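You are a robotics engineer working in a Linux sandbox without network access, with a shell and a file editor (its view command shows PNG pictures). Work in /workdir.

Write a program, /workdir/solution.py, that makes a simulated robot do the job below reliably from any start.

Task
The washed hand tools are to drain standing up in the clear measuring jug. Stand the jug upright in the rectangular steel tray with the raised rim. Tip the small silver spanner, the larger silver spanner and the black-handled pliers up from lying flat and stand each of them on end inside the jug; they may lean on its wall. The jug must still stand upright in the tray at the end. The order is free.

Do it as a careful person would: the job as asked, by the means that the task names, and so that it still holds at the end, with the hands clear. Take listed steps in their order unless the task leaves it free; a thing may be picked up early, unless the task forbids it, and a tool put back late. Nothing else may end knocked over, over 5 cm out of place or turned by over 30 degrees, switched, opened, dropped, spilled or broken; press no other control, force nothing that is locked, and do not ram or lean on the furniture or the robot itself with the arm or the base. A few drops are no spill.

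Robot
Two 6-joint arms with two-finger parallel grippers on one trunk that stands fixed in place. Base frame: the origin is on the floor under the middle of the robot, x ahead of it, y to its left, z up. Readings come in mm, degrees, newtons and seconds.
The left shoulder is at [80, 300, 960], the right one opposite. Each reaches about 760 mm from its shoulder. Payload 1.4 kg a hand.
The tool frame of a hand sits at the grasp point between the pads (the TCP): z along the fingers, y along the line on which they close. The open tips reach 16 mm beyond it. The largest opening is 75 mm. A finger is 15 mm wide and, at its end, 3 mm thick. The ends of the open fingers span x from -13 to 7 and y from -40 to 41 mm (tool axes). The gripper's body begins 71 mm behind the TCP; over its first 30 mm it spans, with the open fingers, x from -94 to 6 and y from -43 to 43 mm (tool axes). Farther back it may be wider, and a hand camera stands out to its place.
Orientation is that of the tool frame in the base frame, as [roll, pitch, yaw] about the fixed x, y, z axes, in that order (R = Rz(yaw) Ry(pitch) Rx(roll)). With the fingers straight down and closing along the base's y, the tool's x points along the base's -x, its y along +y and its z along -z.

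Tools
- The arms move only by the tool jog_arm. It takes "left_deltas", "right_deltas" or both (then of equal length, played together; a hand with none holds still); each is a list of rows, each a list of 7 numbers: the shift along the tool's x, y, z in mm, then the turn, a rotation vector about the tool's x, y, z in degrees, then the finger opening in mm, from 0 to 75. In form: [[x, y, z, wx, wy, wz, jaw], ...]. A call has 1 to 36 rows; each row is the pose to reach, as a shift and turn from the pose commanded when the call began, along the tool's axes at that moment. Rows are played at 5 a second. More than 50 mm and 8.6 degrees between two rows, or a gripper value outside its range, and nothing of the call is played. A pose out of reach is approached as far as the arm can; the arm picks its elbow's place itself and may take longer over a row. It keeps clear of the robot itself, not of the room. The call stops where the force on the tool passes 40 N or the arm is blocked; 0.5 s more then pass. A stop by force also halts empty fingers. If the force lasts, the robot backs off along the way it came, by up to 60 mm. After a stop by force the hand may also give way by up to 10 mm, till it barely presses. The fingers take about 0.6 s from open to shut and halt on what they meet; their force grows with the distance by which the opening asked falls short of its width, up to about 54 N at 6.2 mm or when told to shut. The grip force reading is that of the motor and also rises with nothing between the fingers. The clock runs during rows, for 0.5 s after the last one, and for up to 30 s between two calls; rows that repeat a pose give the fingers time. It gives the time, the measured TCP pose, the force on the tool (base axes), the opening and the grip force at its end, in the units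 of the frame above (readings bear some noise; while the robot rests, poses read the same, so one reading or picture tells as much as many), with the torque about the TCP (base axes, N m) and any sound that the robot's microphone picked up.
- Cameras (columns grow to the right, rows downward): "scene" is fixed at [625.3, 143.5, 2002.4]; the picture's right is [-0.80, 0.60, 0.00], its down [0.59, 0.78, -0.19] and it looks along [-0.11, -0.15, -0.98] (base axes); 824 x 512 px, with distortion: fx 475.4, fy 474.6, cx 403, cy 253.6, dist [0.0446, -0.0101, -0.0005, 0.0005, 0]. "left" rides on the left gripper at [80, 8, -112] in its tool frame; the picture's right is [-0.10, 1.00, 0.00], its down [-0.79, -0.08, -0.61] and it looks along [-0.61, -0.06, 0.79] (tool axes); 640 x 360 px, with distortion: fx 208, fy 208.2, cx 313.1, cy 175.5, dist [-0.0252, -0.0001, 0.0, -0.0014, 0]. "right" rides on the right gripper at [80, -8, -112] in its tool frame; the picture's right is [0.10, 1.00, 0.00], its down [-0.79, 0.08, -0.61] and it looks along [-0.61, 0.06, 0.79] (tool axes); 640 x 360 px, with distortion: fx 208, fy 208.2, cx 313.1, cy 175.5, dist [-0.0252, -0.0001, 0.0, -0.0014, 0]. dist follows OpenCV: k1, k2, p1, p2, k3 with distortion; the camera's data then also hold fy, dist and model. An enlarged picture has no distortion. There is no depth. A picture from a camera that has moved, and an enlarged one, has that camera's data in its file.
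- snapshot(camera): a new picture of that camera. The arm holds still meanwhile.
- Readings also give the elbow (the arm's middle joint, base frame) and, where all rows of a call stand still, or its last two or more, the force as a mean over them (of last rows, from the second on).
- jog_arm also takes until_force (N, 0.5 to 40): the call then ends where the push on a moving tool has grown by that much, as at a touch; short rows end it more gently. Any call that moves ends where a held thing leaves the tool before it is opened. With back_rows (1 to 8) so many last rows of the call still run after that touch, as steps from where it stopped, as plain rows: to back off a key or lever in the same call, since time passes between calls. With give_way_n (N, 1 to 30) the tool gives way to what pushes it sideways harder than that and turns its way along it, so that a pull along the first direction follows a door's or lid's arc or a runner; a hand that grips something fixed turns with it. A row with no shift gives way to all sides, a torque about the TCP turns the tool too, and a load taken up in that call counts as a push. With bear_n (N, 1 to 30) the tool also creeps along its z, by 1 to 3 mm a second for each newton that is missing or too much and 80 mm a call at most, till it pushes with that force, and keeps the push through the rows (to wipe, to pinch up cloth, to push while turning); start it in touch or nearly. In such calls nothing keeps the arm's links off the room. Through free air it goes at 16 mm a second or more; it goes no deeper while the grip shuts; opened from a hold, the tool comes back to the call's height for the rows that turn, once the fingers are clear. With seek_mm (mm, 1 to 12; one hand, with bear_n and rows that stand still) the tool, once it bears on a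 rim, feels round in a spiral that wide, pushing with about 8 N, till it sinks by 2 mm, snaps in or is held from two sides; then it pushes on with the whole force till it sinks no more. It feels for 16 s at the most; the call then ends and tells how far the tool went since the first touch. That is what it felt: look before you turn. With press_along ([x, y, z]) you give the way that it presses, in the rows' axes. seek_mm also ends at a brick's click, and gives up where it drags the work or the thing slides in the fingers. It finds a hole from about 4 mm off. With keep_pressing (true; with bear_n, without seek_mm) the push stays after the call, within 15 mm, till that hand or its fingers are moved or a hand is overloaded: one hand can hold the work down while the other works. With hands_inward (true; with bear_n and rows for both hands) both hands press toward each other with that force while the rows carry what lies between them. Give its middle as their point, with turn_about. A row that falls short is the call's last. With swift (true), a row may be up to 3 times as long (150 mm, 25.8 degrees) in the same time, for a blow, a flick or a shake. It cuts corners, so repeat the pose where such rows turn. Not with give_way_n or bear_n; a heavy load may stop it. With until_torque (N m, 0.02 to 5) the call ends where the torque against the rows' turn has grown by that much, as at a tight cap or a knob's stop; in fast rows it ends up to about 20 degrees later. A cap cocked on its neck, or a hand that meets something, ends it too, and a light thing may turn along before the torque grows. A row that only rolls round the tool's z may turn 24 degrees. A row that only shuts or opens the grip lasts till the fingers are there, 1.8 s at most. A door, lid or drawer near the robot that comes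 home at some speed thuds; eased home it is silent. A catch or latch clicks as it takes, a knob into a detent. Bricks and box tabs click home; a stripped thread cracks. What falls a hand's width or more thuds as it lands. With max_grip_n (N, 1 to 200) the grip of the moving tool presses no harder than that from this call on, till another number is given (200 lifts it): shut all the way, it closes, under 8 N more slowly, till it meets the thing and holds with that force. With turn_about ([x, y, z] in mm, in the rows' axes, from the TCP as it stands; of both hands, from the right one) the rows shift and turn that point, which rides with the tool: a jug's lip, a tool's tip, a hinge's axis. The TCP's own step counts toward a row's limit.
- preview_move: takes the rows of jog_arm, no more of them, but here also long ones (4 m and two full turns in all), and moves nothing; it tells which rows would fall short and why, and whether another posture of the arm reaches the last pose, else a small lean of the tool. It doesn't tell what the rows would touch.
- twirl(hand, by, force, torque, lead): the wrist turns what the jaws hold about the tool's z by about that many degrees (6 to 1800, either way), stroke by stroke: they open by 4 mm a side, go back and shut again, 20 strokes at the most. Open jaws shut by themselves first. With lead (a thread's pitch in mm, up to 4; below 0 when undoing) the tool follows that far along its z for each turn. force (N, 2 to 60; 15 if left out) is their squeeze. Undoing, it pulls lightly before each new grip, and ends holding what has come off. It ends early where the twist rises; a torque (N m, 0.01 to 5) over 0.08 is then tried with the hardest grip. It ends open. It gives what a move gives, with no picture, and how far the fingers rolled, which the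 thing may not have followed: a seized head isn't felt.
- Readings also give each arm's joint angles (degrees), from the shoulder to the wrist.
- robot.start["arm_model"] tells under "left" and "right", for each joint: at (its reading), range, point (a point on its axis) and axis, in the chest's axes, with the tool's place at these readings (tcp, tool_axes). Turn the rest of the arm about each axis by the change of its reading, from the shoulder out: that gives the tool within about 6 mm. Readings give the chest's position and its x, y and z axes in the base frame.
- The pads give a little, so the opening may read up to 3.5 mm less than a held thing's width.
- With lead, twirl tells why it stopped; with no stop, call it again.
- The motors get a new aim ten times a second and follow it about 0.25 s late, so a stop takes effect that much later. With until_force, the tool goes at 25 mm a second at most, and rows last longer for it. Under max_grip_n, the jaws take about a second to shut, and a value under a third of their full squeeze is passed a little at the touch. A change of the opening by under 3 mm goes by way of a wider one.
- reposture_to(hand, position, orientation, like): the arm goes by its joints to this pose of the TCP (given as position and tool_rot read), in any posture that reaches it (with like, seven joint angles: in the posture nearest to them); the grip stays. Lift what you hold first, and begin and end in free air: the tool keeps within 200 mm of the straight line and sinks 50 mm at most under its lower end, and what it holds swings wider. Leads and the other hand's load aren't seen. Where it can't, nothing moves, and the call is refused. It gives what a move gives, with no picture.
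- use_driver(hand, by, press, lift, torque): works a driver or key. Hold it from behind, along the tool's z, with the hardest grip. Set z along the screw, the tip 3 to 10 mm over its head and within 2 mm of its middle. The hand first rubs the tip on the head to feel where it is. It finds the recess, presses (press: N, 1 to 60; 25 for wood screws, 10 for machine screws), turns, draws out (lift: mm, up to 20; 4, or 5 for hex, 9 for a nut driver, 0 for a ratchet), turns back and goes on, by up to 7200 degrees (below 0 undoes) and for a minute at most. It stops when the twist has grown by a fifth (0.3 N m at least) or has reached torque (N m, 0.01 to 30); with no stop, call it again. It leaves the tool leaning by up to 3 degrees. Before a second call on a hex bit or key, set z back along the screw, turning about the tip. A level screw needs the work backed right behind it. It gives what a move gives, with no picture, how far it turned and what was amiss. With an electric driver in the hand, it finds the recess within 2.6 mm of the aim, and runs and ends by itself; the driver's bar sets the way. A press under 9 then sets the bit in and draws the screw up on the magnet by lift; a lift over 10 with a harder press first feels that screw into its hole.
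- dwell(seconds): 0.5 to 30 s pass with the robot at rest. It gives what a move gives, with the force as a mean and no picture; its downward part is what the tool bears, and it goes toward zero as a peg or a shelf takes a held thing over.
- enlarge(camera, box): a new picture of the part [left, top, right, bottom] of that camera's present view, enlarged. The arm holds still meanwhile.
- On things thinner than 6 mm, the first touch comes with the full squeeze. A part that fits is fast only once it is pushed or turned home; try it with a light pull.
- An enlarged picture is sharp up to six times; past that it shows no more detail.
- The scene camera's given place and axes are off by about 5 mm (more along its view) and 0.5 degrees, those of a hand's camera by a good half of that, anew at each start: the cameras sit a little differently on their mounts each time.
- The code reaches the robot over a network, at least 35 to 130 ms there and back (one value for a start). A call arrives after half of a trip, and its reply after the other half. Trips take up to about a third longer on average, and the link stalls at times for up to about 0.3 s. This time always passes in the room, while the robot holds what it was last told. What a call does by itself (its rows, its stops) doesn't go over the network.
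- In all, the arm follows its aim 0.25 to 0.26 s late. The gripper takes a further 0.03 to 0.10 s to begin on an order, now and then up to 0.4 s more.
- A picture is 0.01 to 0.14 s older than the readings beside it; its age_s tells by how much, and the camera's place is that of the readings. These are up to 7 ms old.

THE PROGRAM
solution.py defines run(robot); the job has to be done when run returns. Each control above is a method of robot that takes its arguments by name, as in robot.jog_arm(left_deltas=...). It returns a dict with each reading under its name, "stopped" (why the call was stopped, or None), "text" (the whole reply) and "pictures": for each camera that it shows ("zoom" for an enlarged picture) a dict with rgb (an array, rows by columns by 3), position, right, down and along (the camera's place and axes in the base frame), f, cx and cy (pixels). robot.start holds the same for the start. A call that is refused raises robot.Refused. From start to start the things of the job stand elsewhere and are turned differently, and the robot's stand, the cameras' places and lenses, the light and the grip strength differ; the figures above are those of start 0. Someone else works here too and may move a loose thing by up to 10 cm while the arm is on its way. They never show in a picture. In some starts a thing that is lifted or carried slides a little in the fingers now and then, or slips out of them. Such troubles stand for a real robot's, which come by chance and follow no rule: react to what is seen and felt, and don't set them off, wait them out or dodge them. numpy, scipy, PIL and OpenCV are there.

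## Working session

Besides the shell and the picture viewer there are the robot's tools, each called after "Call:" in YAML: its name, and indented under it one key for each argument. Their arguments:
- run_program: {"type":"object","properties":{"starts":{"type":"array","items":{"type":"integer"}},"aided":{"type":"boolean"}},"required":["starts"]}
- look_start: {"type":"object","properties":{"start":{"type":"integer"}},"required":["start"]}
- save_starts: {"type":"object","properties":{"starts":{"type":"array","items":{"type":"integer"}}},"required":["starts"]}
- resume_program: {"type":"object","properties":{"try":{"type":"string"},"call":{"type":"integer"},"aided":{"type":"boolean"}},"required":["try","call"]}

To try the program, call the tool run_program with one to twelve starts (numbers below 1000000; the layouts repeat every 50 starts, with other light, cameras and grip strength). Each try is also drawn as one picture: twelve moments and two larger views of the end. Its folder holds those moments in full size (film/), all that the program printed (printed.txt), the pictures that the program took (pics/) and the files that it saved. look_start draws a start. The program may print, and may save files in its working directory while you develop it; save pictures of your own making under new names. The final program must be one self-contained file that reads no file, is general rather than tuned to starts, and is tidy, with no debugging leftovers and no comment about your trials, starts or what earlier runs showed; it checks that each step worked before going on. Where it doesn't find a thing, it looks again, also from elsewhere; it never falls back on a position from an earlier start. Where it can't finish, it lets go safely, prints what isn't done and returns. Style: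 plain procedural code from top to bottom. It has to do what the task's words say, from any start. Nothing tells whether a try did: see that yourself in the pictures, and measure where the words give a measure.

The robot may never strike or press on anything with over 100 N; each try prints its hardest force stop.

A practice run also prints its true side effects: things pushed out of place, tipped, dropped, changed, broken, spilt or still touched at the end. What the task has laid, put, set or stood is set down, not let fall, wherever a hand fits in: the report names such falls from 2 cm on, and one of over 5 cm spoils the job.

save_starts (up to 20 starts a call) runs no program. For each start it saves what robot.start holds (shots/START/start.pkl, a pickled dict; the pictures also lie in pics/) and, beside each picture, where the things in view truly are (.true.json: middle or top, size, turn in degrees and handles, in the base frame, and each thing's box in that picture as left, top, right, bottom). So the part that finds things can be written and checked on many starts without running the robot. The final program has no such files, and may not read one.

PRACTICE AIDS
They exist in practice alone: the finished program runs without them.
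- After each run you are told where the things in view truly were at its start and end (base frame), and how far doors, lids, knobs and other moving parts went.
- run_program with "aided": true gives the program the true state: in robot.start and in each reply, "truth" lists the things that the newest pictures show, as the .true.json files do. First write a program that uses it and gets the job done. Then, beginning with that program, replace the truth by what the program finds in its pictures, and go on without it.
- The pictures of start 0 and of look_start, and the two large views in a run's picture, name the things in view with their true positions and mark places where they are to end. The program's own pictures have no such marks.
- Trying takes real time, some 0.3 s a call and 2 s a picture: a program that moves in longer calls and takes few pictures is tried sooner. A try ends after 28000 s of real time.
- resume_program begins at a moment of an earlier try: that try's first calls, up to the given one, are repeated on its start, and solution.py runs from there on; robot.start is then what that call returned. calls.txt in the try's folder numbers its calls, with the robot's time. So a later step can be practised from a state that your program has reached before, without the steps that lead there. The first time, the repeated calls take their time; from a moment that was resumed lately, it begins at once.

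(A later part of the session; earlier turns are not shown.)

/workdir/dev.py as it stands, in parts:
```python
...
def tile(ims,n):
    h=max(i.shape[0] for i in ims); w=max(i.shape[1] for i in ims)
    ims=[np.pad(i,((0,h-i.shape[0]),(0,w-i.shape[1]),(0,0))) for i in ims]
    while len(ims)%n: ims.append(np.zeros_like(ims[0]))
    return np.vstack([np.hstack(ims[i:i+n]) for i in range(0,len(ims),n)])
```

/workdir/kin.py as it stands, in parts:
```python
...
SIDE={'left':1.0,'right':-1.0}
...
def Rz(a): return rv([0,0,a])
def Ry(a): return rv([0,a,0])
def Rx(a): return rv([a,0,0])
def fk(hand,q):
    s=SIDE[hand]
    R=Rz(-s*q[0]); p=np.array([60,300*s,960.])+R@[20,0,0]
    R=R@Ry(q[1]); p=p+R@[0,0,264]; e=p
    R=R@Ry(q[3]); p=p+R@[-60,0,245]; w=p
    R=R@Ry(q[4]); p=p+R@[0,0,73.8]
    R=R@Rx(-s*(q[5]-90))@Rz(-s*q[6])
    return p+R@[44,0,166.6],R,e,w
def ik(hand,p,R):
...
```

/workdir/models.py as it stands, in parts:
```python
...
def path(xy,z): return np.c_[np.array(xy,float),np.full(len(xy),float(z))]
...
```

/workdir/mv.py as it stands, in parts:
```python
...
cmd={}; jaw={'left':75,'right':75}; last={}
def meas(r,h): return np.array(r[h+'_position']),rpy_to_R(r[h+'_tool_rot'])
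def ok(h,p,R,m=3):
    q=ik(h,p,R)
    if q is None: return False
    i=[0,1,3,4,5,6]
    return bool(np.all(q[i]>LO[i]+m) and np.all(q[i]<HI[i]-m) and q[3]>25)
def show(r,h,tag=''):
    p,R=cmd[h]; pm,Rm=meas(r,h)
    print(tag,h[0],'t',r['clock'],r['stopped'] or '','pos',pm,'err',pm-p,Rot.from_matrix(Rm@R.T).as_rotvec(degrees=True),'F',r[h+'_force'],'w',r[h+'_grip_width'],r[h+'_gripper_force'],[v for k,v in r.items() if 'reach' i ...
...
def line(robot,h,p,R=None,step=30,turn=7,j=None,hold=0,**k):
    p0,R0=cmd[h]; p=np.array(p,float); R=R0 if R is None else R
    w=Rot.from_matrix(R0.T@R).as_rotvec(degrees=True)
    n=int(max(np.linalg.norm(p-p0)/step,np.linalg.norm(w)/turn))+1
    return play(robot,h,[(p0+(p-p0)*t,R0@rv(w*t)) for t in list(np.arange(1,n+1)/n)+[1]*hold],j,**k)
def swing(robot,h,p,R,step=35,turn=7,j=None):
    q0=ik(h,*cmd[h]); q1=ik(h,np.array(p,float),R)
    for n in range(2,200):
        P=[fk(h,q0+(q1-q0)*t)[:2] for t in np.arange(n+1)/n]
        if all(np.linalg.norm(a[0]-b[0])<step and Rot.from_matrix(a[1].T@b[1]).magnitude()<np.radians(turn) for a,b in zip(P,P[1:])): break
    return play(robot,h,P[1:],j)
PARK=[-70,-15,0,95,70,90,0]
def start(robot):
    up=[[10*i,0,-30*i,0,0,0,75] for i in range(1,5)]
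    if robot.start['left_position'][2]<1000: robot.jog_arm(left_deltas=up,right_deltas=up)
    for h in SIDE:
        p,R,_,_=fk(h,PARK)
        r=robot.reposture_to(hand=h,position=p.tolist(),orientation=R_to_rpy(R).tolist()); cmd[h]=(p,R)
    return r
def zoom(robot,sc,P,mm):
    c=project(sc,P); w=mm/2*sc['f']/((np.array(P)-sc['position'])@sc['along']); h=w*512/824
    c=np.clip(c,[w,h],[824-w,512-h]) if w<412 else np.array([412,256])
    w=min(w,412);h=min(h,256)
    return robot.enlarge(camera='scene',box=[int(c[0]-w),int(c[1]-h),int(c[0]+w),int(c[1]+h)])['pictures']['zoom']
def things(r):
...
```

```bash
cd /workdir; cat >> mv.py <<'E'
def grasp_R(head,a,b):
    """head: azimuth toward the foot end; a: tilt of the fingers toward it; b: tilt about it."""
    return Rz(head)@Rx(b)@Ry(-a)@Rx(180)
E
python3 - <<'E'
from mv import *
print('max radius with hover; rows: foot direction relative to outward; cols (a,b outward)')
cols=[(a,b) for a in(-30,0,15,30) for b in(0,8,16,24)]
print('    ',' '.join(f'{a}/{b}'.rjust(6) for a,b in cols))
for head in (50,60,70,80,90,105,120,150,180):
    row=[]
    for a,b in cols:
        R=grasp_R(head,a,-b)
        rs=[r for r in range(250,720,5) if ok('left',np.array([60+r,300,916.]),R) and ok('left',np.array([60+r,300,945.]),R)]
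        row.append(str(max(rs)) if rs else '-')
    print(str(head).rjust(4),' '.join(x.rjust(6) for x in row))
print(grasp_R(90,20,-10))
E
```

```text
max radius with hover; rows: foot direction relative to outward; cols (a,b outward)
      -30/0  -30/8 -30/16 -30/24    0/0    0/8   0/16   0/24   15/0   15/8  15/16  15/24   30/0   30/8  30/16  30/24
  50      -      -      -      -      -      -      -      -    285    260      -      -    360    355    355    365
  60      -      -      -      -    455    355    270      -    525    560    595    625    560    590    615    645
  70      -      -      -      -    465    520    560    595    500    545    580    610    530    560    590    620
  80    385    460    520    560    460    515    555    590    475    525    560    595    485    530    560    590
  90    435    495    545    580    450    505    550    585    450    500    540    575    435    490    530    560
 105    485    530    565    605    440    495    535    565    405    460    510    540    350    415    465    505
 120    520    550    585    615    430    475    515    545    365    420    465    500    270    330    380    425
 150    555    570    590    610    415    440    465    485    305    335    365    385      -      -      -      -
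 180    565    565    565    570    410    410    405    400    285    285    275    255      -      -      -      -
[[-0.1  1.   0.2]
 [ 0.9 -0.   0.3]
 [ 0.3  0.2 -0.9]]
```

```bash
cd /workdir; cat >> mv.py <<'E'
def log(*a):
    with open('log.txt','a') as f: print(*a,file=f)
import builtins
def quiet():
    global print
    print=log
def tip_low(R,w):
    C=np.array([[x,s*(w/2+t),16] for x in(-5,6.5) for s in(1,-1) for t in(0,3)])
    return (C@R.T)[:,2].min()
def grasp_pose(g,hc,R,w):
    """TCP such that the lowest tip corner is on the bench and the thing's centre line is midway between the fingers."""
    z=900-tip_low(R,w); f=np.cross([0,0,1],R[:,1]); f/=np.linalg.norm(f)
    c=np.array([g[0],g[1],900+hc]); 
    up=np.cross(R[:,1],f); up*=np.sign(up[2])
    tip=R@[0.5,0,14]
    p=c-tip; return p+up*(z-p[2])/up[2]
E
cat > solution.py <<'E'
import pickle, sys
sys.path.insert(0,'/workdir')
import mv
from mv import *
mv.quiet(); print=log
GR={'small':[(-44,0,0),(40,0,180)],'large':[(-55,0,0),(48,0,180)]}
def run(robot):
    start(robot); h='left'
    for name,end,a,b in [('large',1,25,0),('large',1,25,10),('large',1,25,18),('large',1,10,26),('small',0,25,0),('small',0,25,10),('small',0,25,18)]:
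        r=robot.snapshot(camera='scene'); sc=r['pictures']['scene']; T=things(r).get(name) or T0[name]; T0=things(robot.start)
        for e in (end,1-end):
            gx,gy,hd=GR[name][e]; g=np.array(T['centre'])+Rz(T['yaw'])@[gx,gy,0]; head=T['yaw']+hd
            R=grasp_R(head,a,-b*np.sign(np.sin(np.radians(head)))); p=grasp_pose(g,3.5,R,12)
            if ok(h,p,R) and ok(h,p+[0,0,30],R): break
        else: print('no',name,a,b); continue
        print('=====',name,e,a,b,T['centre'],T['yaw'],'p',p)
        if cmd[h][0][2]>1050: swing(robot,h,[430,330,1040],Rz(0)@Ry(150))
        r=swing(robot,h,p+[0,0,30],R,j=36); show(r,h,'hover')
        for dz in (8,0,-8,-16):
            r=line(robot,h,p+[0,0,dz],step=6,hold=1); show(r,h,f'dz{dz}')
        r=line(robot,h,cmd[h][0],j=0,hold=3); show(r,h,'shut')
        pic=robot.enlarge(camera=h,box=[213,120,413,232])
        r=line(robot,h,p+[0,0,30],step=8,hold=2); show(r,h,'lift'); r=robot.snapshot(camera=h); t=things(r).get(name); print(t and (t['centre'],t['yaw'],t['tilt'],t['foot_top_z']))
        r=line(robot,h,p+[0,0,0],step=8,hold=1); r=line(robot,h,cmd[h][0],j=36,hold=1)
        r=line(robot,h,p+[0,0,35]); swing(robot,h,[430,330,1040],Rz(0)@Ry(150))
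E
```

```text
(no output)
```

Call:
run_program:
  starts: [4]
  aided: true

```text
start 4: the program crashed; ended at 4 s after 4 calls; force stops 0; side effects: none; picture: runs/007_start4/film.png
truly, at the start (base frame, mm): measuring jug middle [539.0, -471.0, 972.0], turned -23.0 degrees; drying tray top [540.0, -13.0, 901.0], turned -4.0 degrees; spanner middle [449.0, 369.0, 903.0], turned -95.0 degrees; oil jug top [526.0, -465.0, 904.0], turned -23.0 degrees; spanner middle [524.0, 206.0, 904.0], turned 81.0 degrees; circlip pliers middle [626.0, 245.0, 905.0], turned 67.0 degrees; steel tongs middle [516.0, -736.0, 908.0], turned -90.0 degrees; spanners drawer middle [560.0, -400.0, 740.0], slid to 0.0 (shut 0.0, open 400.0); pliers handle middle [647.0, 216.0, 906.0], turned to -0.0 degrees (shut 0.0, open 14.0); bearings drawer middle [560.0, -400.0, 624.0], slid to 0.0 (shut 0.0, open 400.0); drying tray middle [540.0, -13.0, 909.0], turned -4.0 degrees; steel parts dish middle [730.0, -580.0, 921.0], turned -90.0 degrees; inspection cover middle [500.0, 660.0, 904.0], turned -90.0 degrees; heater dial middle [605.0, -868.0, 936.0], turned to 0.0 degrees (shut 0.0, open 90.0)
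truly, at the end (base frame, mm): measuring jug middle [539.0, -471.0, 972.0], turned -23.0 degrees; drying tray top [540.0, -13.0, 901.0], turned -4.0 degrees; spanner middle [449.0, 369.0, 903.0], turned -95.0 degrees; oil jug top [526.0, -465.0, 904.0], turned -23.0 degrees; spanner middle [524.0, 206.0, 904.0], turned 81.0 degrees; circlip pliers middle [626.0, 245.0, 905.0], turned 67.0 degrees; inspection cover middle [500.0, 660.0, 904.0], turned -90.0 degrees; steel tongs middle [516.0, -736.0, 908.0], turned -90.0 degrees
truly, parts that move: spanners drawer slides from 0 (shut) to 400 (open) mm: 0 at the start, 0 to 0 on the way, 0 at the end; pliers handle turns from 0 (shut) to 14 (open) degrees: -0 at the start, -0 to -0 on the way, -0 at the end; bearings drawer slides from 0 (shut) to 400 (open) mm: 0 at the start, 0 to 0 on the way, 0 at the end; heater dial turns from 0 (shut) to 90 (open) degrees: 0 at the start, 0 to 0 on the way, 0 at the end
Traceback (most recent call last):
  File "solution.py", line 15, in run
    else: print('no',name,a,b); continue
          ~~~~~^^^^^^^^^^^^^^^
  File "/workdir/mv.py", line 60, in log
    with open('log.txt','a') as f: print(*a,file=f)
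                                   ~~~~~^^^^^^^^^^^
TypeError: log() got an unexpected keyword argument 'file'
```

```bash
cd /workdir; sed -i "s/as f: print(\*a,file=f)/as f: builtins.print(*a,file=f)/" mv.py; sed -i "s/for name,end,a,b in \[/T0=things(robot.start)\n    for name,end,a,b in [/; s/; T0=things(robot.start)$//" solution.py; sed -n 8,14p solution.py | cut -c1-150
```

```text
    start(robot); h='left'
    T0=things(robot.start)
    for name,end,a,b in [('large',1,25,0),('large',1,25,10),('large',1,25,18),('large',1,10,26),('small',0,25,0),('small',0,25,10),('small',0,25,18)]:
        r=robot.snapshot(camera='scene'); sc=r['pictures']['scene']; T=things(r).get(name) or T0[name]
        for e in (end,1-end):
            gx,gy,hd=GR[name][e]; g=np.array(T['centre'])+Rz(T['yaw'])@[gx,gy,0]; head=T['yaw']+hd
            R=grasp_R(head,a,-b*np.sign(np.sin(np.radians(head)))); p=grasp_pose(g,3.5,R,12)
```

Call:
run_program:
  starts: [16]
  aided: true

```text
start 16: the program ran to its end; ended at 144 s after 101 calls; force stops 0; side effects: none; picture: runs/008_start16/film.png
truly, at the start (base frame, mm): measuring jug middle [559.0, -272.0, 972.0], turned 176.0 degrees; drying tray top [480.0, 45.0, 901.0], turned -153.0 degrees; spanner middle [384.0, 437.0, 903.0], turned 84.0 degrees; oil jug top [574.0, -273.0, 904.0], turned 176.0 degrees; spanner middle [470.0, 373.0, 904.0], turned -84.0 degrees; circlip pliers middle [561.0, 455.0, 905.0], turned -95.0 degrees; steel tongs middle [466.0, -636.0, 908.0], turned -90.0 degrees; pliers handle middle [533.0, 476.0, 906.0], turned to -0.0 degrees (shut 0.0, open 14.0); drying tray middle [480.0, 45.0, 909.0], turned -153.0 degrees; neutral switch middle [689.0, 154.0, 910.0], turned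 -135.0 degrees; spanners drawer middle [510.0, -300.0, 740.0], slid to 0.0 (shut 0.0, open 400.0); pump drive gear middle [711.0, 204.0, 907.0], turned -96.0 degrees; pump ring gear middle [716.0, 204.0, 907.0], turned -95.0 degrees; breather middle [692.0, 133.0, 907.0], turned 37.0 degrees; heater dial middle [555.0, -768.0, 936.0], turned to 0.0 degrees (shut 0.0, open 90.0)
truly, at the end (base frame, mm): measuring jug middle [559.0, -272.0, 972.0], turned 176.0 degrees; drying tray top [480.0, 45.0, 901.0], turned -153.0 degrees; spanner middle [409.0, 439.0, 903.0], turned 78.0 degrees; oil jug top [574.0, -273.0, 904.0], turned 176.0 degrees; spanner middle [491.0, 378.0, 904.0], turned -71.0 degrees; circlip pliers middle [561.0, 455.0, 905.0], turned -95.0 degrees; pliers handle middle [533.0, 476.0, 906.0], turned to -0.0 degrees (shut 0.0, open 14.0); drying tray middle [480.0, 45.0, 909.0], turned -153.0 degrees; pump drive gear middle [711.0, 204.0, 907.0], turned -96.0 degrees; neutral switch middle [689.0, 154.0, 910.0], turned -135.0 degrees; pump ring gear middle [716.0, 204.0, 907.0], turned -95.0 degrees; breather middle [692.0, 133.0, 907.0], turned 37.0 degrees; washer middle [690.0, 112.0, 901.0], turned -90.0 degrees; steel tongs middle [466.0, -636.0, 908.0], turned -90.0 degrees; cap nut middle [693.0, 98.0, 904.0], turned -90.0 degrees; nut middle [706.0, 109.0, 903.0], turned -80.0 degrees
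truly, parts that move: pliers handle turns from 0 (shut) to 14 (open) degrees: -0 at the start, -0 to -0 on the way, -0 at the end; spanners drawer slides from 0 (shut) to 400 (open) mm: 0 at the start, 0 to 0 on the way, 0 at the end; heater dial turns from 0 (shut) to 90 (open) degrees: 0 at the start, 0 to 0 on the way, 0 at the end
```

```bash
cd /workdir; cut -c1-150 runs/008_start16/log.txt | sed 's/ \+/ /g'
```

```text
===== large 1 25 0 [470.0, 373.0, 904.0] -84.0 p [475.7 318.9 916.6]
hover l t 9.5 pos [474.6 318.9 948.7] err [-1.1 -0. 2.1] [-0.4 -0.4 0.2] F [-4.5, 1.2, -0.5] w 36.0 0.1 
dz8 l t 11.0 pos [475.8 318.5 929.5] err [ 0.1 -0.4 4.9] [-0.5 -0.8 0.2] F [-0.4, 0.9, 2.0] w 36.0 0.0 
dz0 l t 12.2 pos [475.9 318.5 922.2] err [ 0.2 -0.4 5.6] [-0.5 -0.8 0.3] F [-0.2, 0.4, 0.7] w 36.0 0.1 
dz-8 l t 13.3 pos [476.2 319.6 921.8] err [ 0.5 0.7 13.2] [ 0.5 -0.9 -0.1] F [4.3, -2.3, 5.4] w 36.0 0.1 
dz-16 l t 14.5 pos [476.2 318.6 921.3] err [ 0.5 -0.3 20.7] [ 1.9 -1.1 -0.8] F [4.9, -3.8, 8.9] w 36.0 0.0 
shut l t 16.0 pos [474.5 319.8 921.3] err [-1.2 0.9 20.7] [ 1.9 -0.6 -0.6] F [-0.7, -2.2, 6.5] w 17.7 59.9 
lift l t 18.2 pos [475. 318.1 943. ] err [-0.7 -0.8 -3.6] [0.2 0.3 0.1] F [-2.6, 0.6, -2.2] w 17.2 59.4 
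([470.0, 371.0, 922.0], -84.0, 1, [916.0, 929.0])
===== large 1 25 10 [472.0, 371.0, 904.0] -84.0 p [475.2 316.7 917.9]
hover l t 29.1 pos [473.6 317. 949. ] err [-1.6 0.3 1.1] [-0.7 -0.3 0.3] F [-5.9, 3.0, -1.7] w 36.6 0.1 
dz8 l t 30.6 pos [475.8 316.8 930.6] err [0.6 0.1 4.7] [-0.8 -0.5 0.2] F [-0.5, 0.1, 0.5] w 36.6 0.0 
dz0 l t 31.8 pos [475.8 316.2 922.9] err [ 0.6 -0.5 5. ] [-0.8 -0.6 0.2] F [0.1, 0.0, 2.0] w 36.6 0.1 
dz-8 l t 32.9 pos [475.9 317.5 922.6] err [ 0.7 0.8 12.7] [ 0.4 -0.8 -0. ] F [1.6, -1.6, 5.2] w 36.2 0.1 
dz-16 l t 34.1 pos [476. 317.2 922.5] err [ 0.8 0.5 20.6] [ 1.4 -1.1 -0.4] F [-3.3, -2.0, 7.1] w 36.6 0.3 
shut l t 35.6 pos [477.4 318.7 922. ] err [ 2.2 2. 20.1] [ 2. -1.7 -0.3] F [-0.4, -0.7, 6.2] w 0.3 40.5 
lift l t 37.9 pos [474.7 317.3 943.6] err [-0.5 0.6 -4.3] [ 0.9 0.5 -0.2] F [0.2, -0.9, -1.9] w 0.3 40.5 
([478.0, 374.0, 904.0], -79.0, 1, [898.0, 909.0])
===== large 1 25 18 [478.0, 374.0, 904.0] -79.0 p [483.6 319.7 918.6]
hover l t 48.7 pos [482.7 320. 949.4] err [-0.9 0.3 0.8] [-0.4 -0.2 0.5] F [-9.9, 2.9, -2.6] w 36.0 0.0 
dz8 l t 50.3 pos [484. 319.5 931.5] err [ 0.4 -0.2 4.9] [-0.5 -0.6 0.2] F [-0.4, 1.0, 1.5] w 36.0 0.1 
dz0 l t 51.4 pos [484.2 319.6 924.2] err [ 0.6 -0.1 5.6] [-0.4 -0.6 0.2] F [0.6, 0.2, 2.8] w 36.0 0.1 
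dz-8 l t 52.6 pos [484.1 320.2 924. ] err [ 0.5 0.5 13.4] [ 0.6 -0.9 0. ] F [0.9, -1.6, 4.6] w 36.0 0.2 
dz-16 l t 53.7 pos [484.1 320. 923.7] err [ 0.5 0.3 21.1] [ 1.7 -1.3 -0.2] F [1.2, -3.1, 8.5] w 36.0 0.0 
shut l t 55.3 pos [485. 320.2 916.6] err [ 1.4 0.5 14. ] [ 0.8 -1.6 -0.2] F [-1.7, -0.4, 4.4] w 0.2 46.2 
lift l t 57.5 pos [482.1 320.9 941.2] err [-1.5 1.2 -7.4] [ 0.9 1. -0.1] F [0.5, 0.4, -2.4] w 0.2 45.6 
([486.0, 376.0, 904.0], -75.0, 1, [898.0, 909.0])
===== large 1 10 26 [486.0, 376.0, 904.0] -75.0 p [491.9 324.9 918.9]
hover l t 67.7 pos [491.8 324.4 954.2] err [-0.1 -0.5 5.3] [-0.5 -0.8 0.4] F [0.3, 0.2, 2.1] w 36.1 0.1 
dz8 l t 69.2 pos [492.4 324.4 931.5] err [ 0.5 -0.5 4.6] [-0.5 -0.8 0.4] F [0.9, 0.0, 1.8] w 36.1 0.0 
dz0 l t 70.4 pos [492.3 324.1 923.3] err [ 0.4 -0.8 4.4] [-0.5 -0.6 0.3] F [-0.7, 0.4, 1.7] w 36.1 0.1 
dz-8 l t 71.6 pos [492.6 324.6 919.9] err [ 0.7 -0.3 9. ] [-0.4 -0.8 0.4] F [0.1, -0.7, 3.5] w 36.1 0.2 
dz-16 l t 72.7 pos [492.7 325.4 919.8] err [ 0.8 0.5 16.9] [ 0.5 -1. 0.3] F [0.8, -2.0, 7.8] w 36.1 0.2 
shut l t 74.3 pos [491.4 325.1 913.8] err [-0.5 0.2 10.9] [ 0.7 -0.9 0.2] F [-2.2, -0.8, 3.2] w 0.1 45.5 
lift l t 76.5 pos [490.5 325.5 942. ] err [-1.4 0.6 -6.9] [0.6 0.7 0.1] F [-0.8, -0.4, -1.7] w 0.1 46.2 
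([491.0, 378.0, 904.0], -71.0, 1, [898.0, 909.0])
===== small 0 25 0 [384.0, 437.0, 903.0] 84.0 p [378.7 386.9 916.6]
hover l t 87.2 pos [379.1 386.9 949.2] err [ 0.4 -0. 2.6] [-0.4 -1. 0.5] F [-1.2, 1.7, 1.6] w 36.1 0.1 
dz8 l t 88.7 pos [379.1 386.7 927.5] err [ 0.4 -0.2 2.9] [-0.4 -0.8 0.5] F [-0.1, -0.4, 2.2] w 36.1 0.1 
dz0 l t 89.9 pos [379.2 386.8 919.2] err [ 0.5 -0.1 2.6] [-0.4 -0.8 0.5] F [2.2, 0.4, 0.7] w 36.1 0.0 
dz-8 l t 91.0 pos [379.2 387.5 918.7] err [ 0.5 0.6 10.1] [ 0.5 -0.9 0.2] F [0.0, -1.5, 5.7] w 36.1 0.1 
dz-16 l t 92.2 pos [379.2 387.6 918.5] err [ 0.5 0.7 17.9] [ 1.4 -1. -0.1] F [-0.1, -3.4, 10.9] w 36.0 0.3 
shut l t 93.7 pos [377.8 390.8 917.8] err [-0.9 3.9 17.2] [ 2.2 -0.6 0.1] F [-1.2, -1.3, 7.8] w 13.2 60.3 
lift l t 95.9 pos [376.7 387.4 941.3] err [-2. 0.5 -5.3] [0.4 0.9 0.1] F [0.4, -0.7, -3.2] w 13.2 59.6 
([384.0, 437.0, 925.0], 81.0, 2, [918.0, 931.0])
===== small 0 25 10 [387.0, 436.0, 903.0] 81.0 p [376.6 386.6 917.9]
hover l t 107.4 pos [377.5 386.8 947. ] err [ 0.9 0.2 -0.9] [-0.5 0. 0.5] F [5.1, -0.4, 2.4] w 36.3 0.0 
dz8 l t 109.0 pos [376.7 386.8 929. ] err [0.1 0.2 3.1] [-0.4 -0.5 0.4] F [-0.3, -0.4, 1.4] w 36.3 0.1 
dz0 l t 110.1 pos [376.7 386.9 921.2] err [0.1 0.3 3.3] [-0.4 -0.5 0.4] F [0.4, 0.2, 1.7] w 36.3 0.0 
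dz-8 l t 111.3 pos [376.4 387.5 918.9] err [-0.2 0.9 9. ] [ 0.3 -0.7 0.3] F [-0.7, -0.7, 5.6] w 36.3 0.2 
dz-16 l t 112.4 pos [376.6 387.4 918.7] err [-0. 0.8 16.8] [ 1.3 -0.9 0.1] F [-3.8, -3.6, 11.3] w 36.4 0.4 
shut l t 114.0 pos [381.5 390.2 916.9] err [ 4.9 3.6 15. ] [ 1.8 -2.4 0.7] F [-0.2, -1.1, 5.9] w 0.0 43.8 
lift l t 116.2 pos [375. 387.7 944.8] err [-1.6 1.1 -3.1] [0.5 0.4 0.3] F [-0.2, -0.7, -2.4] w 0.0 42.6 
([401.0, 438.0, 903.0], 78.0, 1, [899.0, 908.0])
===== small 0 25 18 [401.0, 438.0, 903.0] 78.0 p [385.7 389.7 918.6]
hover l t 127.7 pos [386.3 390. 946.8] err [ 0.6 0.3 -1.8] [-0.4 0.6 0.2] F [3.4, 0.4, -0.3] w 35.9 0.1 
dz8 l t 129.2 pos [386.4 390.2 929.7] err [0.7 0.5 3.1] [-0.4 -0.2 0.3] F [1.9, 0.5, 1.2] w 35.9 0.0 
dz0 l t 130.4 pos [386.3 390.1 921.2] err [0.6 0.4 2.6] [-0.4 -0.2 0.3] F [0.3, 0.5, 0.8] w 35.9 0.0 
dz-8 l t 131.5 pos [386.4 390.4 917.9] err [0.7 0.7 7.3] [ 0.2 -0.4 0.4] F [-1.1, 0.1, 4.6] w 35.9 0.2 
dz-16 l t 132.7 pos [386.9 390.8 917.6] err [ 1.2 1.1 15. ] [ 1.2 -1.1 0.3] F [-4.2, -4.2, 9.4] w 35.9 0.3 
shut l t 134.2 pos [390. 392.5 914.5] err [ 4.3 2.8 11.9] [ 1. -2. 0.4] F [-2.3, -1.5, 4.5] w 0.2 45.8 
lift l t 136.4 pos [383.5 390.9 943.9] err [-2.2 1.2 -4.7] [0.2 0.6 0.2] F [0.5, -0.4, -2.4] w 0.2 45.9 
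([409.0, 439.0, 903.0], 78.0, 1, [899.0, 908.0])
```

```bash
cd /workdir; cat > manh.py <<'E'
from fit1 import *
def rays(pic,uv):
    K=np.array([[pic['f'],0,pic['cx']],[0,pic.get('fy',pic['f']),pic['cy']],[0,0,1]])
    n=cv2.undistortPoints(np.asarray(uv,float).reshape(-1,1,2),K,np.array(pic.get('dist',np.zeros(5)),float)).reshape(-1,2)
    d=n[:,:1]*pic['right']+n[:,1:]*pic['down']+pic['along']
    return d/np.linalg.norm(d,axis=1,keepdims=True)
def lines(pic,R):
    g=(255*(pic['rgb'].mean(2)/255)**.55).astype(np.uint8)
    S=cv2.createLineSegmentDetector(cv2.LSD_REFINE_STD,0.8,0.6,1.2).detect(g)[0].reshape(-1,4)
    L=np.hypot(*(S[:,:2]-S[:,2:]).T); S=S[L>16]; L=L[L>16]
    a,b=rays(pic,S[:,:2]),rays(pic,S[:,2:])
    m=(a+b)/2@R
    # drop the hand itself
    u=(S[:,:2]+S[:,2:])/2; own=(abs(u[:,0]-pic['cx'])<165)&(u[:,1]>pic['cy']-40)
    n=np.cross(a,b); n/=np.linalg.norm(n,axis=1,keepdims=True)
    return S[~own],L[~own],n[~own]
def level(pic,R,x0=np.zeros(3)):
    S,L,n=lines(pic,R)
    rng=np.random.default_rng(0); X=x0+rng.normal(size=(4000,3))*3.5
    def sc(X,tol):
        M=Rot.from_rotvec(X,degrees=True).as_matrix().reshape(-1,3,3)
        e=np.abs(np.einsum('kij,nj->kni',M,n)).min(2)
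        return (np.minimum(L,100)*np.exp(-.5*(e/(tol+.25/L))**2)).sum(1)
    x=X[np.argmax(sc(X,.012)-5*((X-x0)**2).sum(1)/3.5**2)]
    for tol in(.02,.012,.008,.006,.006):
        m=n@rv(x).T; k=np.abs(m).argmin(1); e=m[np.arange(len(m)),k]; J=np.radians(np.cross(m,np.eye(3)[k]))
        sg=.003+.25/L; w=np.exp(-.5*(e/(tol+.3/L))**2)/sg**2
        H=(J*w[:,None]).T@J+np.eye(3)/16; x=x-np.linalg.solve(H,(J*w[:,None]).T@e+(x-x0)/16)
    return x,np.sqrt(np.diag(np.linalg.inv(H))),S,k,w*sg**2
if __name__=='__main__':
  o=[]
  for s in (0,2,9):
    d=pickle.load(open(f'runs/006_start{s}/data.pkl','rb'))
    for i,v in enumerate(d['views']):
        x,sd,S,k,w=level(v['pic'],v['meas'][1])
        print(s,v['hand'],'rot',x,'sd',sd.round(2).tolist(),'tool',v['meas'][1].T@x)
        im=v['pic']['rgb'][...,::-1].copy()
        for q,kk,ww in zip(S.astype(int),k,w): cv2.line(im,tuple(q[:2]),tuple(q[2:]),[(0,0,255),(0,255,0),(255,128,0)][kk] if ww>.4 else (128,128,128),1)
        if i in(0,3) and s!=2: o.append(im[::-1,::-1])
  cv2.imwrite('pics/a.png',tile(o,2))
E
python3 manh.py
```

```text
0 left rot [-1.3  1.4  2.5] sd [0.2, 0.18, 0.09] tool [-0.2  0.8 -3.1]
0 left rot [-1.7  2.4  1.4] sd [0.18, 0.14, 0.18] tool [ 0.7  1.2 -3. ]
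0 left rot [-1.7  1.8  0.8] sd [0.16, 0.16, 0.18] tool [ 0.5  0.7 -2.5]
0 left rot [-2.8  1.   2.2] sd [0.09, 0.12, 0.3] tool [ 1.3  1.  -3.3]
0 right rot [-1.1 -2.4  1.1] sd [0.13, 0.18, 0.08] tool [-0.5 -2.  -2. ]
0 right rot [-0.8 -1.9  1.3] sd [0.14, 0.13, 0.18] tool [ 0.1 -1.2 -2.1]
0 right rot [-0.9 -1.8  0.7] sd [0.12, 0.15, 0.17] tool [ 0.3 -1.  -1.9]
2 left rot [0.9 0.  1.9] sd [0.17, 0.19, 0.11] tool [-1.3 -1.  -1.4]
2 left rot [0.3 0.7 1.5] sd [0.21, 0.14, 0.18] tool [-1.1  0.7 -1.1]
2 left rot [-0.6  0.6  1.1] sd [0.19, 0.16, 0.24] tool [-0.5  0.1 -1.3]
2 left rot [-0.7 -0.5  2.6] sd [0.1, 0.16, 0.24] tool [-0.7 -0.5 -2.7]
2 right rot [-6.  -1.1  4.8] sd [0.2, 0.19, 0.15] tool [ 3.  -2.1 -6.9]
2 right rot [-6.6 -1.9  2.8] sd [0.15, 0.13, 0.17] tool [ 2.3  1.1 -7. ]
2 right rot [-7.  -2.   1.3] sd [0.15, 0.19, 0.27] tool [ 2.6  1.1 -6.8]
9 left rot [ 6.3  0.5 -4.5] sd [0.16, 0.16, 0.12] tool [-4.2 -1.   6.4]
9 left rot [ 6.7 -0.2 -2.5] sd [0.15, 0.16, 0.16] tool [-2.1  2.7  6.3]
9 left rot [ 7.1 -0.  -1.6] sd [0.19, 0.19, 0.19] tool [-1.9  3.   6.3]
9 left rot [ 4.9  2.3 -4.7] sd [0.09, 0.14, 0.11] tool [-1.9  2.3  6.5]
9 right rot [ 1.4 -3.5 -1.4] sd [0.14, 0.18, 0.09] tool [-2.7 -2.7  1. ]
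9 right rot [ 2.2 -2.9 -1.2] sd [0.12, 0.12, 0.18] tool [ 0.5 -3.5  1.2]
9 right rot [ 2.2 -2.3 -0.8] sd [0.1, 0.12, 0.17] tool [ 0.2 -3.1  1.1]
```

View /workdir/pics/a.png

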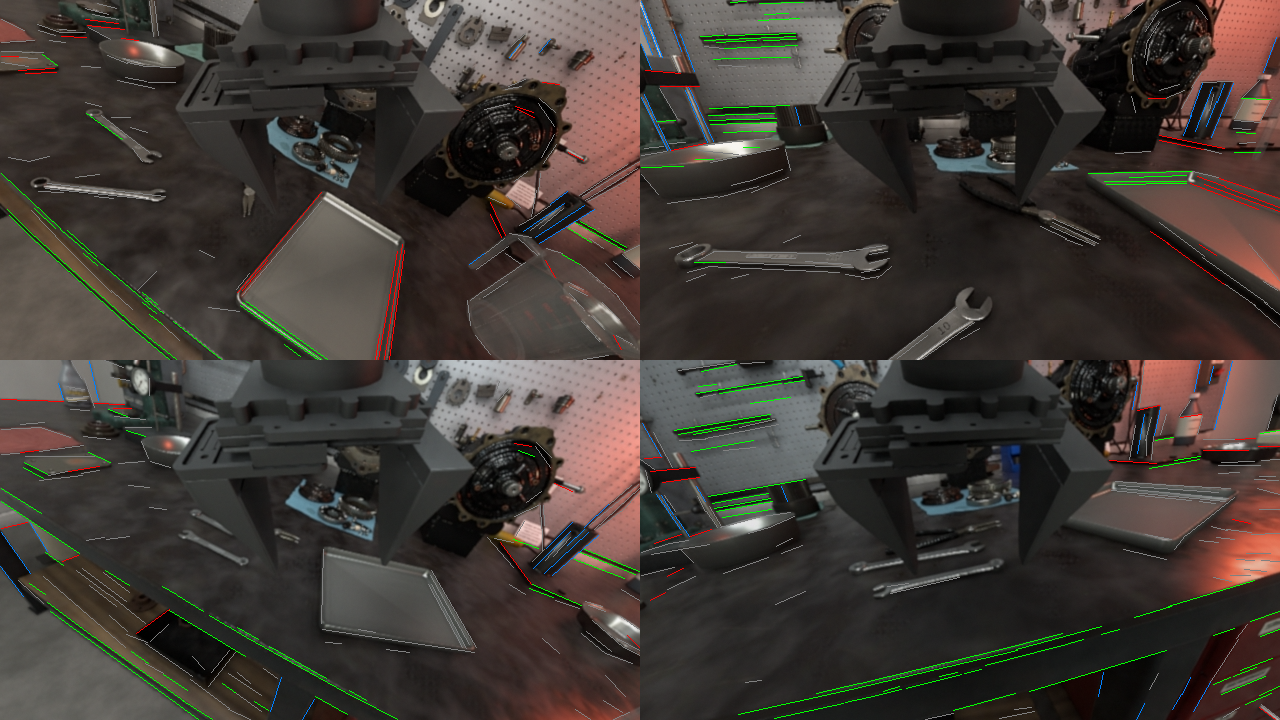

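```bash
cd /workdir; cat >> mv.py <<'E'
def hand_points(w):
    F=[]
    for z,x0,t in[(16,-5,3),(4,-16,5),(-8,-27,8),(-20,-38,11),(-32,-50,15),(-48,-70,20),(-60,-100,25),(-70,-100,25)]:
        for x in np.linspace(6.5,x0,int((6.5-x0)/25)+2):
            F+=[[x,s*(w/2+d),z] for s in(1,-1) for d in(0,t)]
    B=[[x,y,z] for x in(8,-25,-60,-96) for y in(-43,-20,0,20,43) for z in(-62,-85)]
    M=[[-44+31*np.cos(a),31*np.sin(a),z] for a in np.arange(8)*np.pi/4 for z in(-115,-150,-195)]
    C=[[x,y,z] for x,z in[(107,-124),(88,-139),(93,-104),(74,-119),(45,-112),(15,-112)] for y in(-20,20)]
    return np.array(F+B+M+C,float)
E
cat > solution.py <<'E'
import pickle, sys
sys.path.insert(0,'/workdir')
import mv
from mv import *
mv.quiet(); print=log
HP=hand_points(75)
def run(robot):
    start(robot)
    r=robot.snapshot(camera='scene'); sc=r['pictures']['scene']; T=things(r); T={**things(robot.start),**T}
    out={'scene':sc,'truth':T,'views':[]}
    out['tiles']=[zoom(robot,sc,[560,y,900],820) for y in (-400,-130,130,400)]
    for k in T:
        if k!='foot': out[k]=zoom(robot,sc,T[k]['centre'],330 if k!='tray' else 480)
    tray=np.array(T['tray']['centre']); jug=np.array(T['jug']['centre']); rng=np.random.default_rng(1)
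    def clear(p,R):
        P=HP@R.T+p
        return P[:,2].min()>945 and P[:,0].max()<740 and np.all((np.hypot(*(P-jug).T[:2])>130)|(P[:,2]>1085))
    for h in SIDE:
        s=SIDE[h]; n=0
        for it in range(40000):
            if n==(18 if h=='left' else 10): break
            q=np.array([rng.uniform(-20,45),rng.uniform(-10,70),0,rng.uniform(30,120),rng.uniform(-20,84),rng.uniform(45,135),rng.uniform(-110,110)])
            p,R,_,_=fk(h,q)
            if not clear(p,R) or p[2]>1180 or R[2,2]>0: continue
            c=p+R@[80,0,-112]; d=R.T@((tray if (n<10) else np.array(T['large']['centre']))-c); al=d@[-.61,0,.79]
            if al<80 or al>(330 if n<10 else 200) or abs(d[1]/al)>.8 or not -.7<d@[-.79,0,-.61]/al<-.15: continue
            q0=ik(h,*cmd[h])
            if not all(clear(*fk(h,q0+(q-q0)*t)[:2]) for t in np.linspace(0,1,15)): continue
            r=swing(robot,h,p,R); show(r,h); n+=1
            pic=robot.snapshot(camera=h)['pictures'][h]
            out['views'].append(dict(hand=h,pic=pic,cmd=(p,R),meas=meas(r,h),q=r[h+'_joint angles']))
        p,R,_,_=fk(h,[0,0,0,80,50,90,0]); swing(robot,h,p,R)
        swing(robot,h,*fk(h,PARK)[:2])
    pickle.dump(out,open('data.pkl','wb'))
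E
```

```text
(no output)
```

Call:
run_program:
  starts: [54,66,11]
  aided: true

```text
start 54: the program ran to its end; ended at 119 s after 73 calls; force stops 0; side effects: none; picture: runs/009_start54/film.png
truly, at the start (base frame, mm): measuring jug middle [539.0, -471.0, 972.0], turned -23.0 degrees; drying tray top [540.0, -13.0, 901.0], turned -4.0 degrees; spanner middle [449.0, 369.0, 903.0], turned -95.0 degrees; oil jug top [526.0, -465.0, 904.0], turned -23.0 degrees; spanner middle [524.0, 206.0, 904.0], turned 81.0 degrees; circlip pliers middle [626.0, 245.0, 905.0], turned 67.0 degrees; steel tongs middle [516.0, -736.0, 908.0], turned -90.0 degrees; spanners drawer middle [560.0, -400.0, 740.0], slid to 0.0 (shut 0.0, open 400.0); pliers handle middle [647.0, 216.0, 906.0], turned to -0.0 degrees (shut 0.0, open 14.0); bearings drawer middle [560.0, -400.0, 624.0], slid to 0.0 (shut 0.0, open 400.0); drying tray middle [540.0, -13.0, 909.0], turned -4.0 degrees; steel parts dish middle [730.0, -580.0, 921.0], turned -90.0 degrees; inspection cover middle [500.0, 660.0, 904.0], turned -90.0 degrees; heater dial middle [605.0, -868.0, 936.0], turned to 0.0 degrees (shut 0.0, open 90.0)
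truly, at the end (base frame, mm): measuring jug middle [539.0, -471.0, 972.0], turned -23.0 degrees; drying tray top [540.0, -13.0, 901.0], turned -4.0 degrees; spanner middle [449.0, 369.0, 903.0], turned -95.0 degrees; oil jug top [526.0, -465.0, 904.0], turned -23.0 degrees; spanner middle [524.0, 206.0, 904.0], turned 81.0 degrees; circlip pliers middle [626.0, 245.0, 905.0], turned 67.0 degrees; inspection cover middle [500.0, 660.0, 904.0], turned -90.0 degrees; steel tongs middle [516.0, -736.0, 908.0], turned -90.0 degrees
truly, parts that move: spanners drawer slides from 0 (shut) to 400 (open) mm: 0 at the start, 0 to 0 on the way, 0 at the end; pliers handle turns from 0 (shut) to 14 (open) degrees: -0 at the start, -0 to -0 on the way, -0 at the end; bearings drawer slides from 0 (shut) to 400 (open) mm: 0 at the start, 0 to 0 on the way, 0 at the end; heater dial turns from 0 (shut) to 90 (open) degrees: 0 at the start, 0 to 0 on the way, 0 at the end; bolted input shaft turns from 0 (shut) to 360 (open) degrees: 0 at the start, 0 to 0 on the way, 0 at the end; bolt shank slides from 0 (shut) to 63 (open) mm: 0 at the start, 0 to 0 on the way, 0 at the end

start 66: the program ran to its end; ended at 102 s after 72 calls; force stops 0; side effects: none; picture: runs/009_start66/film.png
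truly, at the start (base frame, mm): measuring jug middle [559.0, -272.0, 972.0], turned 176.0 degrees; drying tray top [480.0, 45.0, 901.0], turned -153.0 degrees; spanner middle [384.0, 437.0, 903.0], turned 84.0 degrees; oil jug top [574.0, -273.0, 904.0], turned 176.0 degrees; spanner middle [470.0, 373.0, 904.0], turned -84.0 degrees; circlip pliers middle [561.0, 455.0, 905.0], turned -95.0 degrees; steel tongs middle [466.0, -636.0, 908.0], turned -90.0 degrees; pliers handle middle [533.0, 476.0, 906.0], turned to -0.0 degrees (shut 0.0, open 14.0); drying tray middle [480.0, 45.0, 909.0], turned -153.0 degrees; neutral switch middle [689.0, 154.0, 910.0], turned -135.0 degrees; spanners drawer middle [510.0, -300.0, 740.0], slid to 0.0 (shut 0.0, open 400.0); pump drive gear middle [711.0, 204.0, 907.0], turned -96.0 degrees; pump ring gear middle [716.0, 204.0, 907.0], turned -95.0 degrees; breather middle [692.0, 133.0, 907.0], turned 37.0 degrees
truly, at the end (base frame, mm): measuring jug middle [559.0, -272.0, 972.0], turned 176.0 degrees; drying tray top [480.0, 45.0, 901.0], turned -153.0 degrees; spanner middle [384.0, 437.0, 903.0], turned 84.0 degrees; oil jug top [574.0, -273.0, 904.0], turned 176.0 degrees; spanner middle [470.0, 373.0, 904.0], turned -84.0 degrees; circlip pliers middle [561.0, 455.0, 905.0], turned -95.0 degrees; steel tongs middle [466.0, -636.0, 908.0], turned -90.0 degrees; inspection cover middle [450.0, 760.0, 904.0], turned -90.0 degrees; pliers handle middle [533.0, 476.0, 906.0], turned to -0.0 degrees (shut 0.0, open 14.0)
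truly, parts that move: pliers handle turns from 0 (shut) to 14 (open) degrees: -0 at the start, -0 to -0 on the way, -0 at the end; spanners drawer slides from 0 (shut) to 400 (open) mm: 0 at the start, 0 to 0 on the way, 0 at the end; bolted input shaft turns from 0 (shut) to 360 (open) degrees: 0 at the start, 0 to 0 on the way, 0 at the end; hosed input shaft turns from 0 (shut) to 360 (open) degrees: -0 at the start, -0 to -0 on the way, -0 at the end; bearings drawer slides from 0 (shut) to 400 (open) mm: 0 at the start, 0 to 0 on the way, 0 at the end; bolt shank slides from 0 (shut) to 63 (open) mm: 0 at the start, 0 to 0 on the way, 0 at the end; inner mounting bolt turns from 0 (shut) to 14283 (open) degrees: 0 at the start, 0 to 0 on the way, 0 at the end

start 11: the program ran to its end; ended at 97 s after 73 calls; force stops 0; side effects: none; picture: runs/009_start11/film.png
truly, at the start (base frame, mm): measuring jug middle [465.0, -368.0, 972.0], turned -48.0 degrees; drying tray top [478.0, 0.0, 901.0], turned 69.0 degrees; spanner middle [483.0, 345.0, 903.0], turned 87.0 degrees; oil jug top [455.0, -357.0, 904.0], turned -48.0 degrees; spanner middle [536.0, 284.0, 904.0], turned 92.0 degrees; circlip pliers middle [624.0, 274.0, 905.0], turned -70.0 degrees; pliers handle middle [589.0, 281.0, 906.0], turned to -0.0 degrees (shut 0.0, open 14.0); spanners drawer middle [560.0, -400.0, 740.0], slid to 0.0 (shut 0.0, open 400.0); drying tray middle [478.0, 0.0, 909.0], turned 69.0 degrees; steel tongs middle [516.0, -736.0, 908.0], turned -90.0 degrees; bearings drawer middle [560.0, -400.0, 624.0], slid to 0.0 (shut 0.0, open 400.0); inspection cover middle [500.0, 660.0, 904.0], turned -90.0 degrees
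truly, at the end (base frame, mm): measuring jug middle [465.0, -368.0, 972.0], turned -48.0 degrees; drying tray top [478.0, 0.0, 901.0], turned 69.0 degrees; spanner middle [483.0, 345.0, 903.0], turned 87.0 degrees; oil jug top [455.0, -357.0, 904.0], turned -48.0 degrees; spanner middle [536.0, 284.0, 904.0], turned 93.0 degrees; circlip pliers middle [641.0, 371.0, 905.0], turned -21.0 degrees; inspection cover middle [500.0, 660.0, 904.0], turned -90.0 degrees; steel tongs middle [516.0, -736.0, 908.0], turned -90.0 degrees
truly, parts that move: pliers handle turns from 0 (shut) to 14 (open) degrees: -0 at the start, -0 to -0 on the way, -0 at the end; spanners drawer slides from 0 (shut) to 400 (open) mm: 0 at the start, 0 to 0 on the way, 0 at the end; bearings drawer slides from 0 (shut) to 400 (open) mm: 0 at the start, 0 to 0 on the way, 0 at the end; bolted input shaft turns from 0 (shut) to 360 (open) degrees: 0 at the start, 0 to 0 on the way, 0 at the end; hosed input shaft turns from 0 (shut) to 360 (open) degrees: -0 at the start, -0 to -0 on the way, -0 at the end; gauge lifter slides from 0 (shut) to 20 (open) mm: -0 at the start, -0 to -0 on the way, -0 at the end; bolt shank slides from 0 (shut) to 63 (open) mm: 0 at the start, 0 to 0 on the way, 0 at the end; inner mounting bolt turns from 0 (shut) to 14283 (open) degrees: 0 at the start, 0 to 0 on the way, 0 at the end
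```

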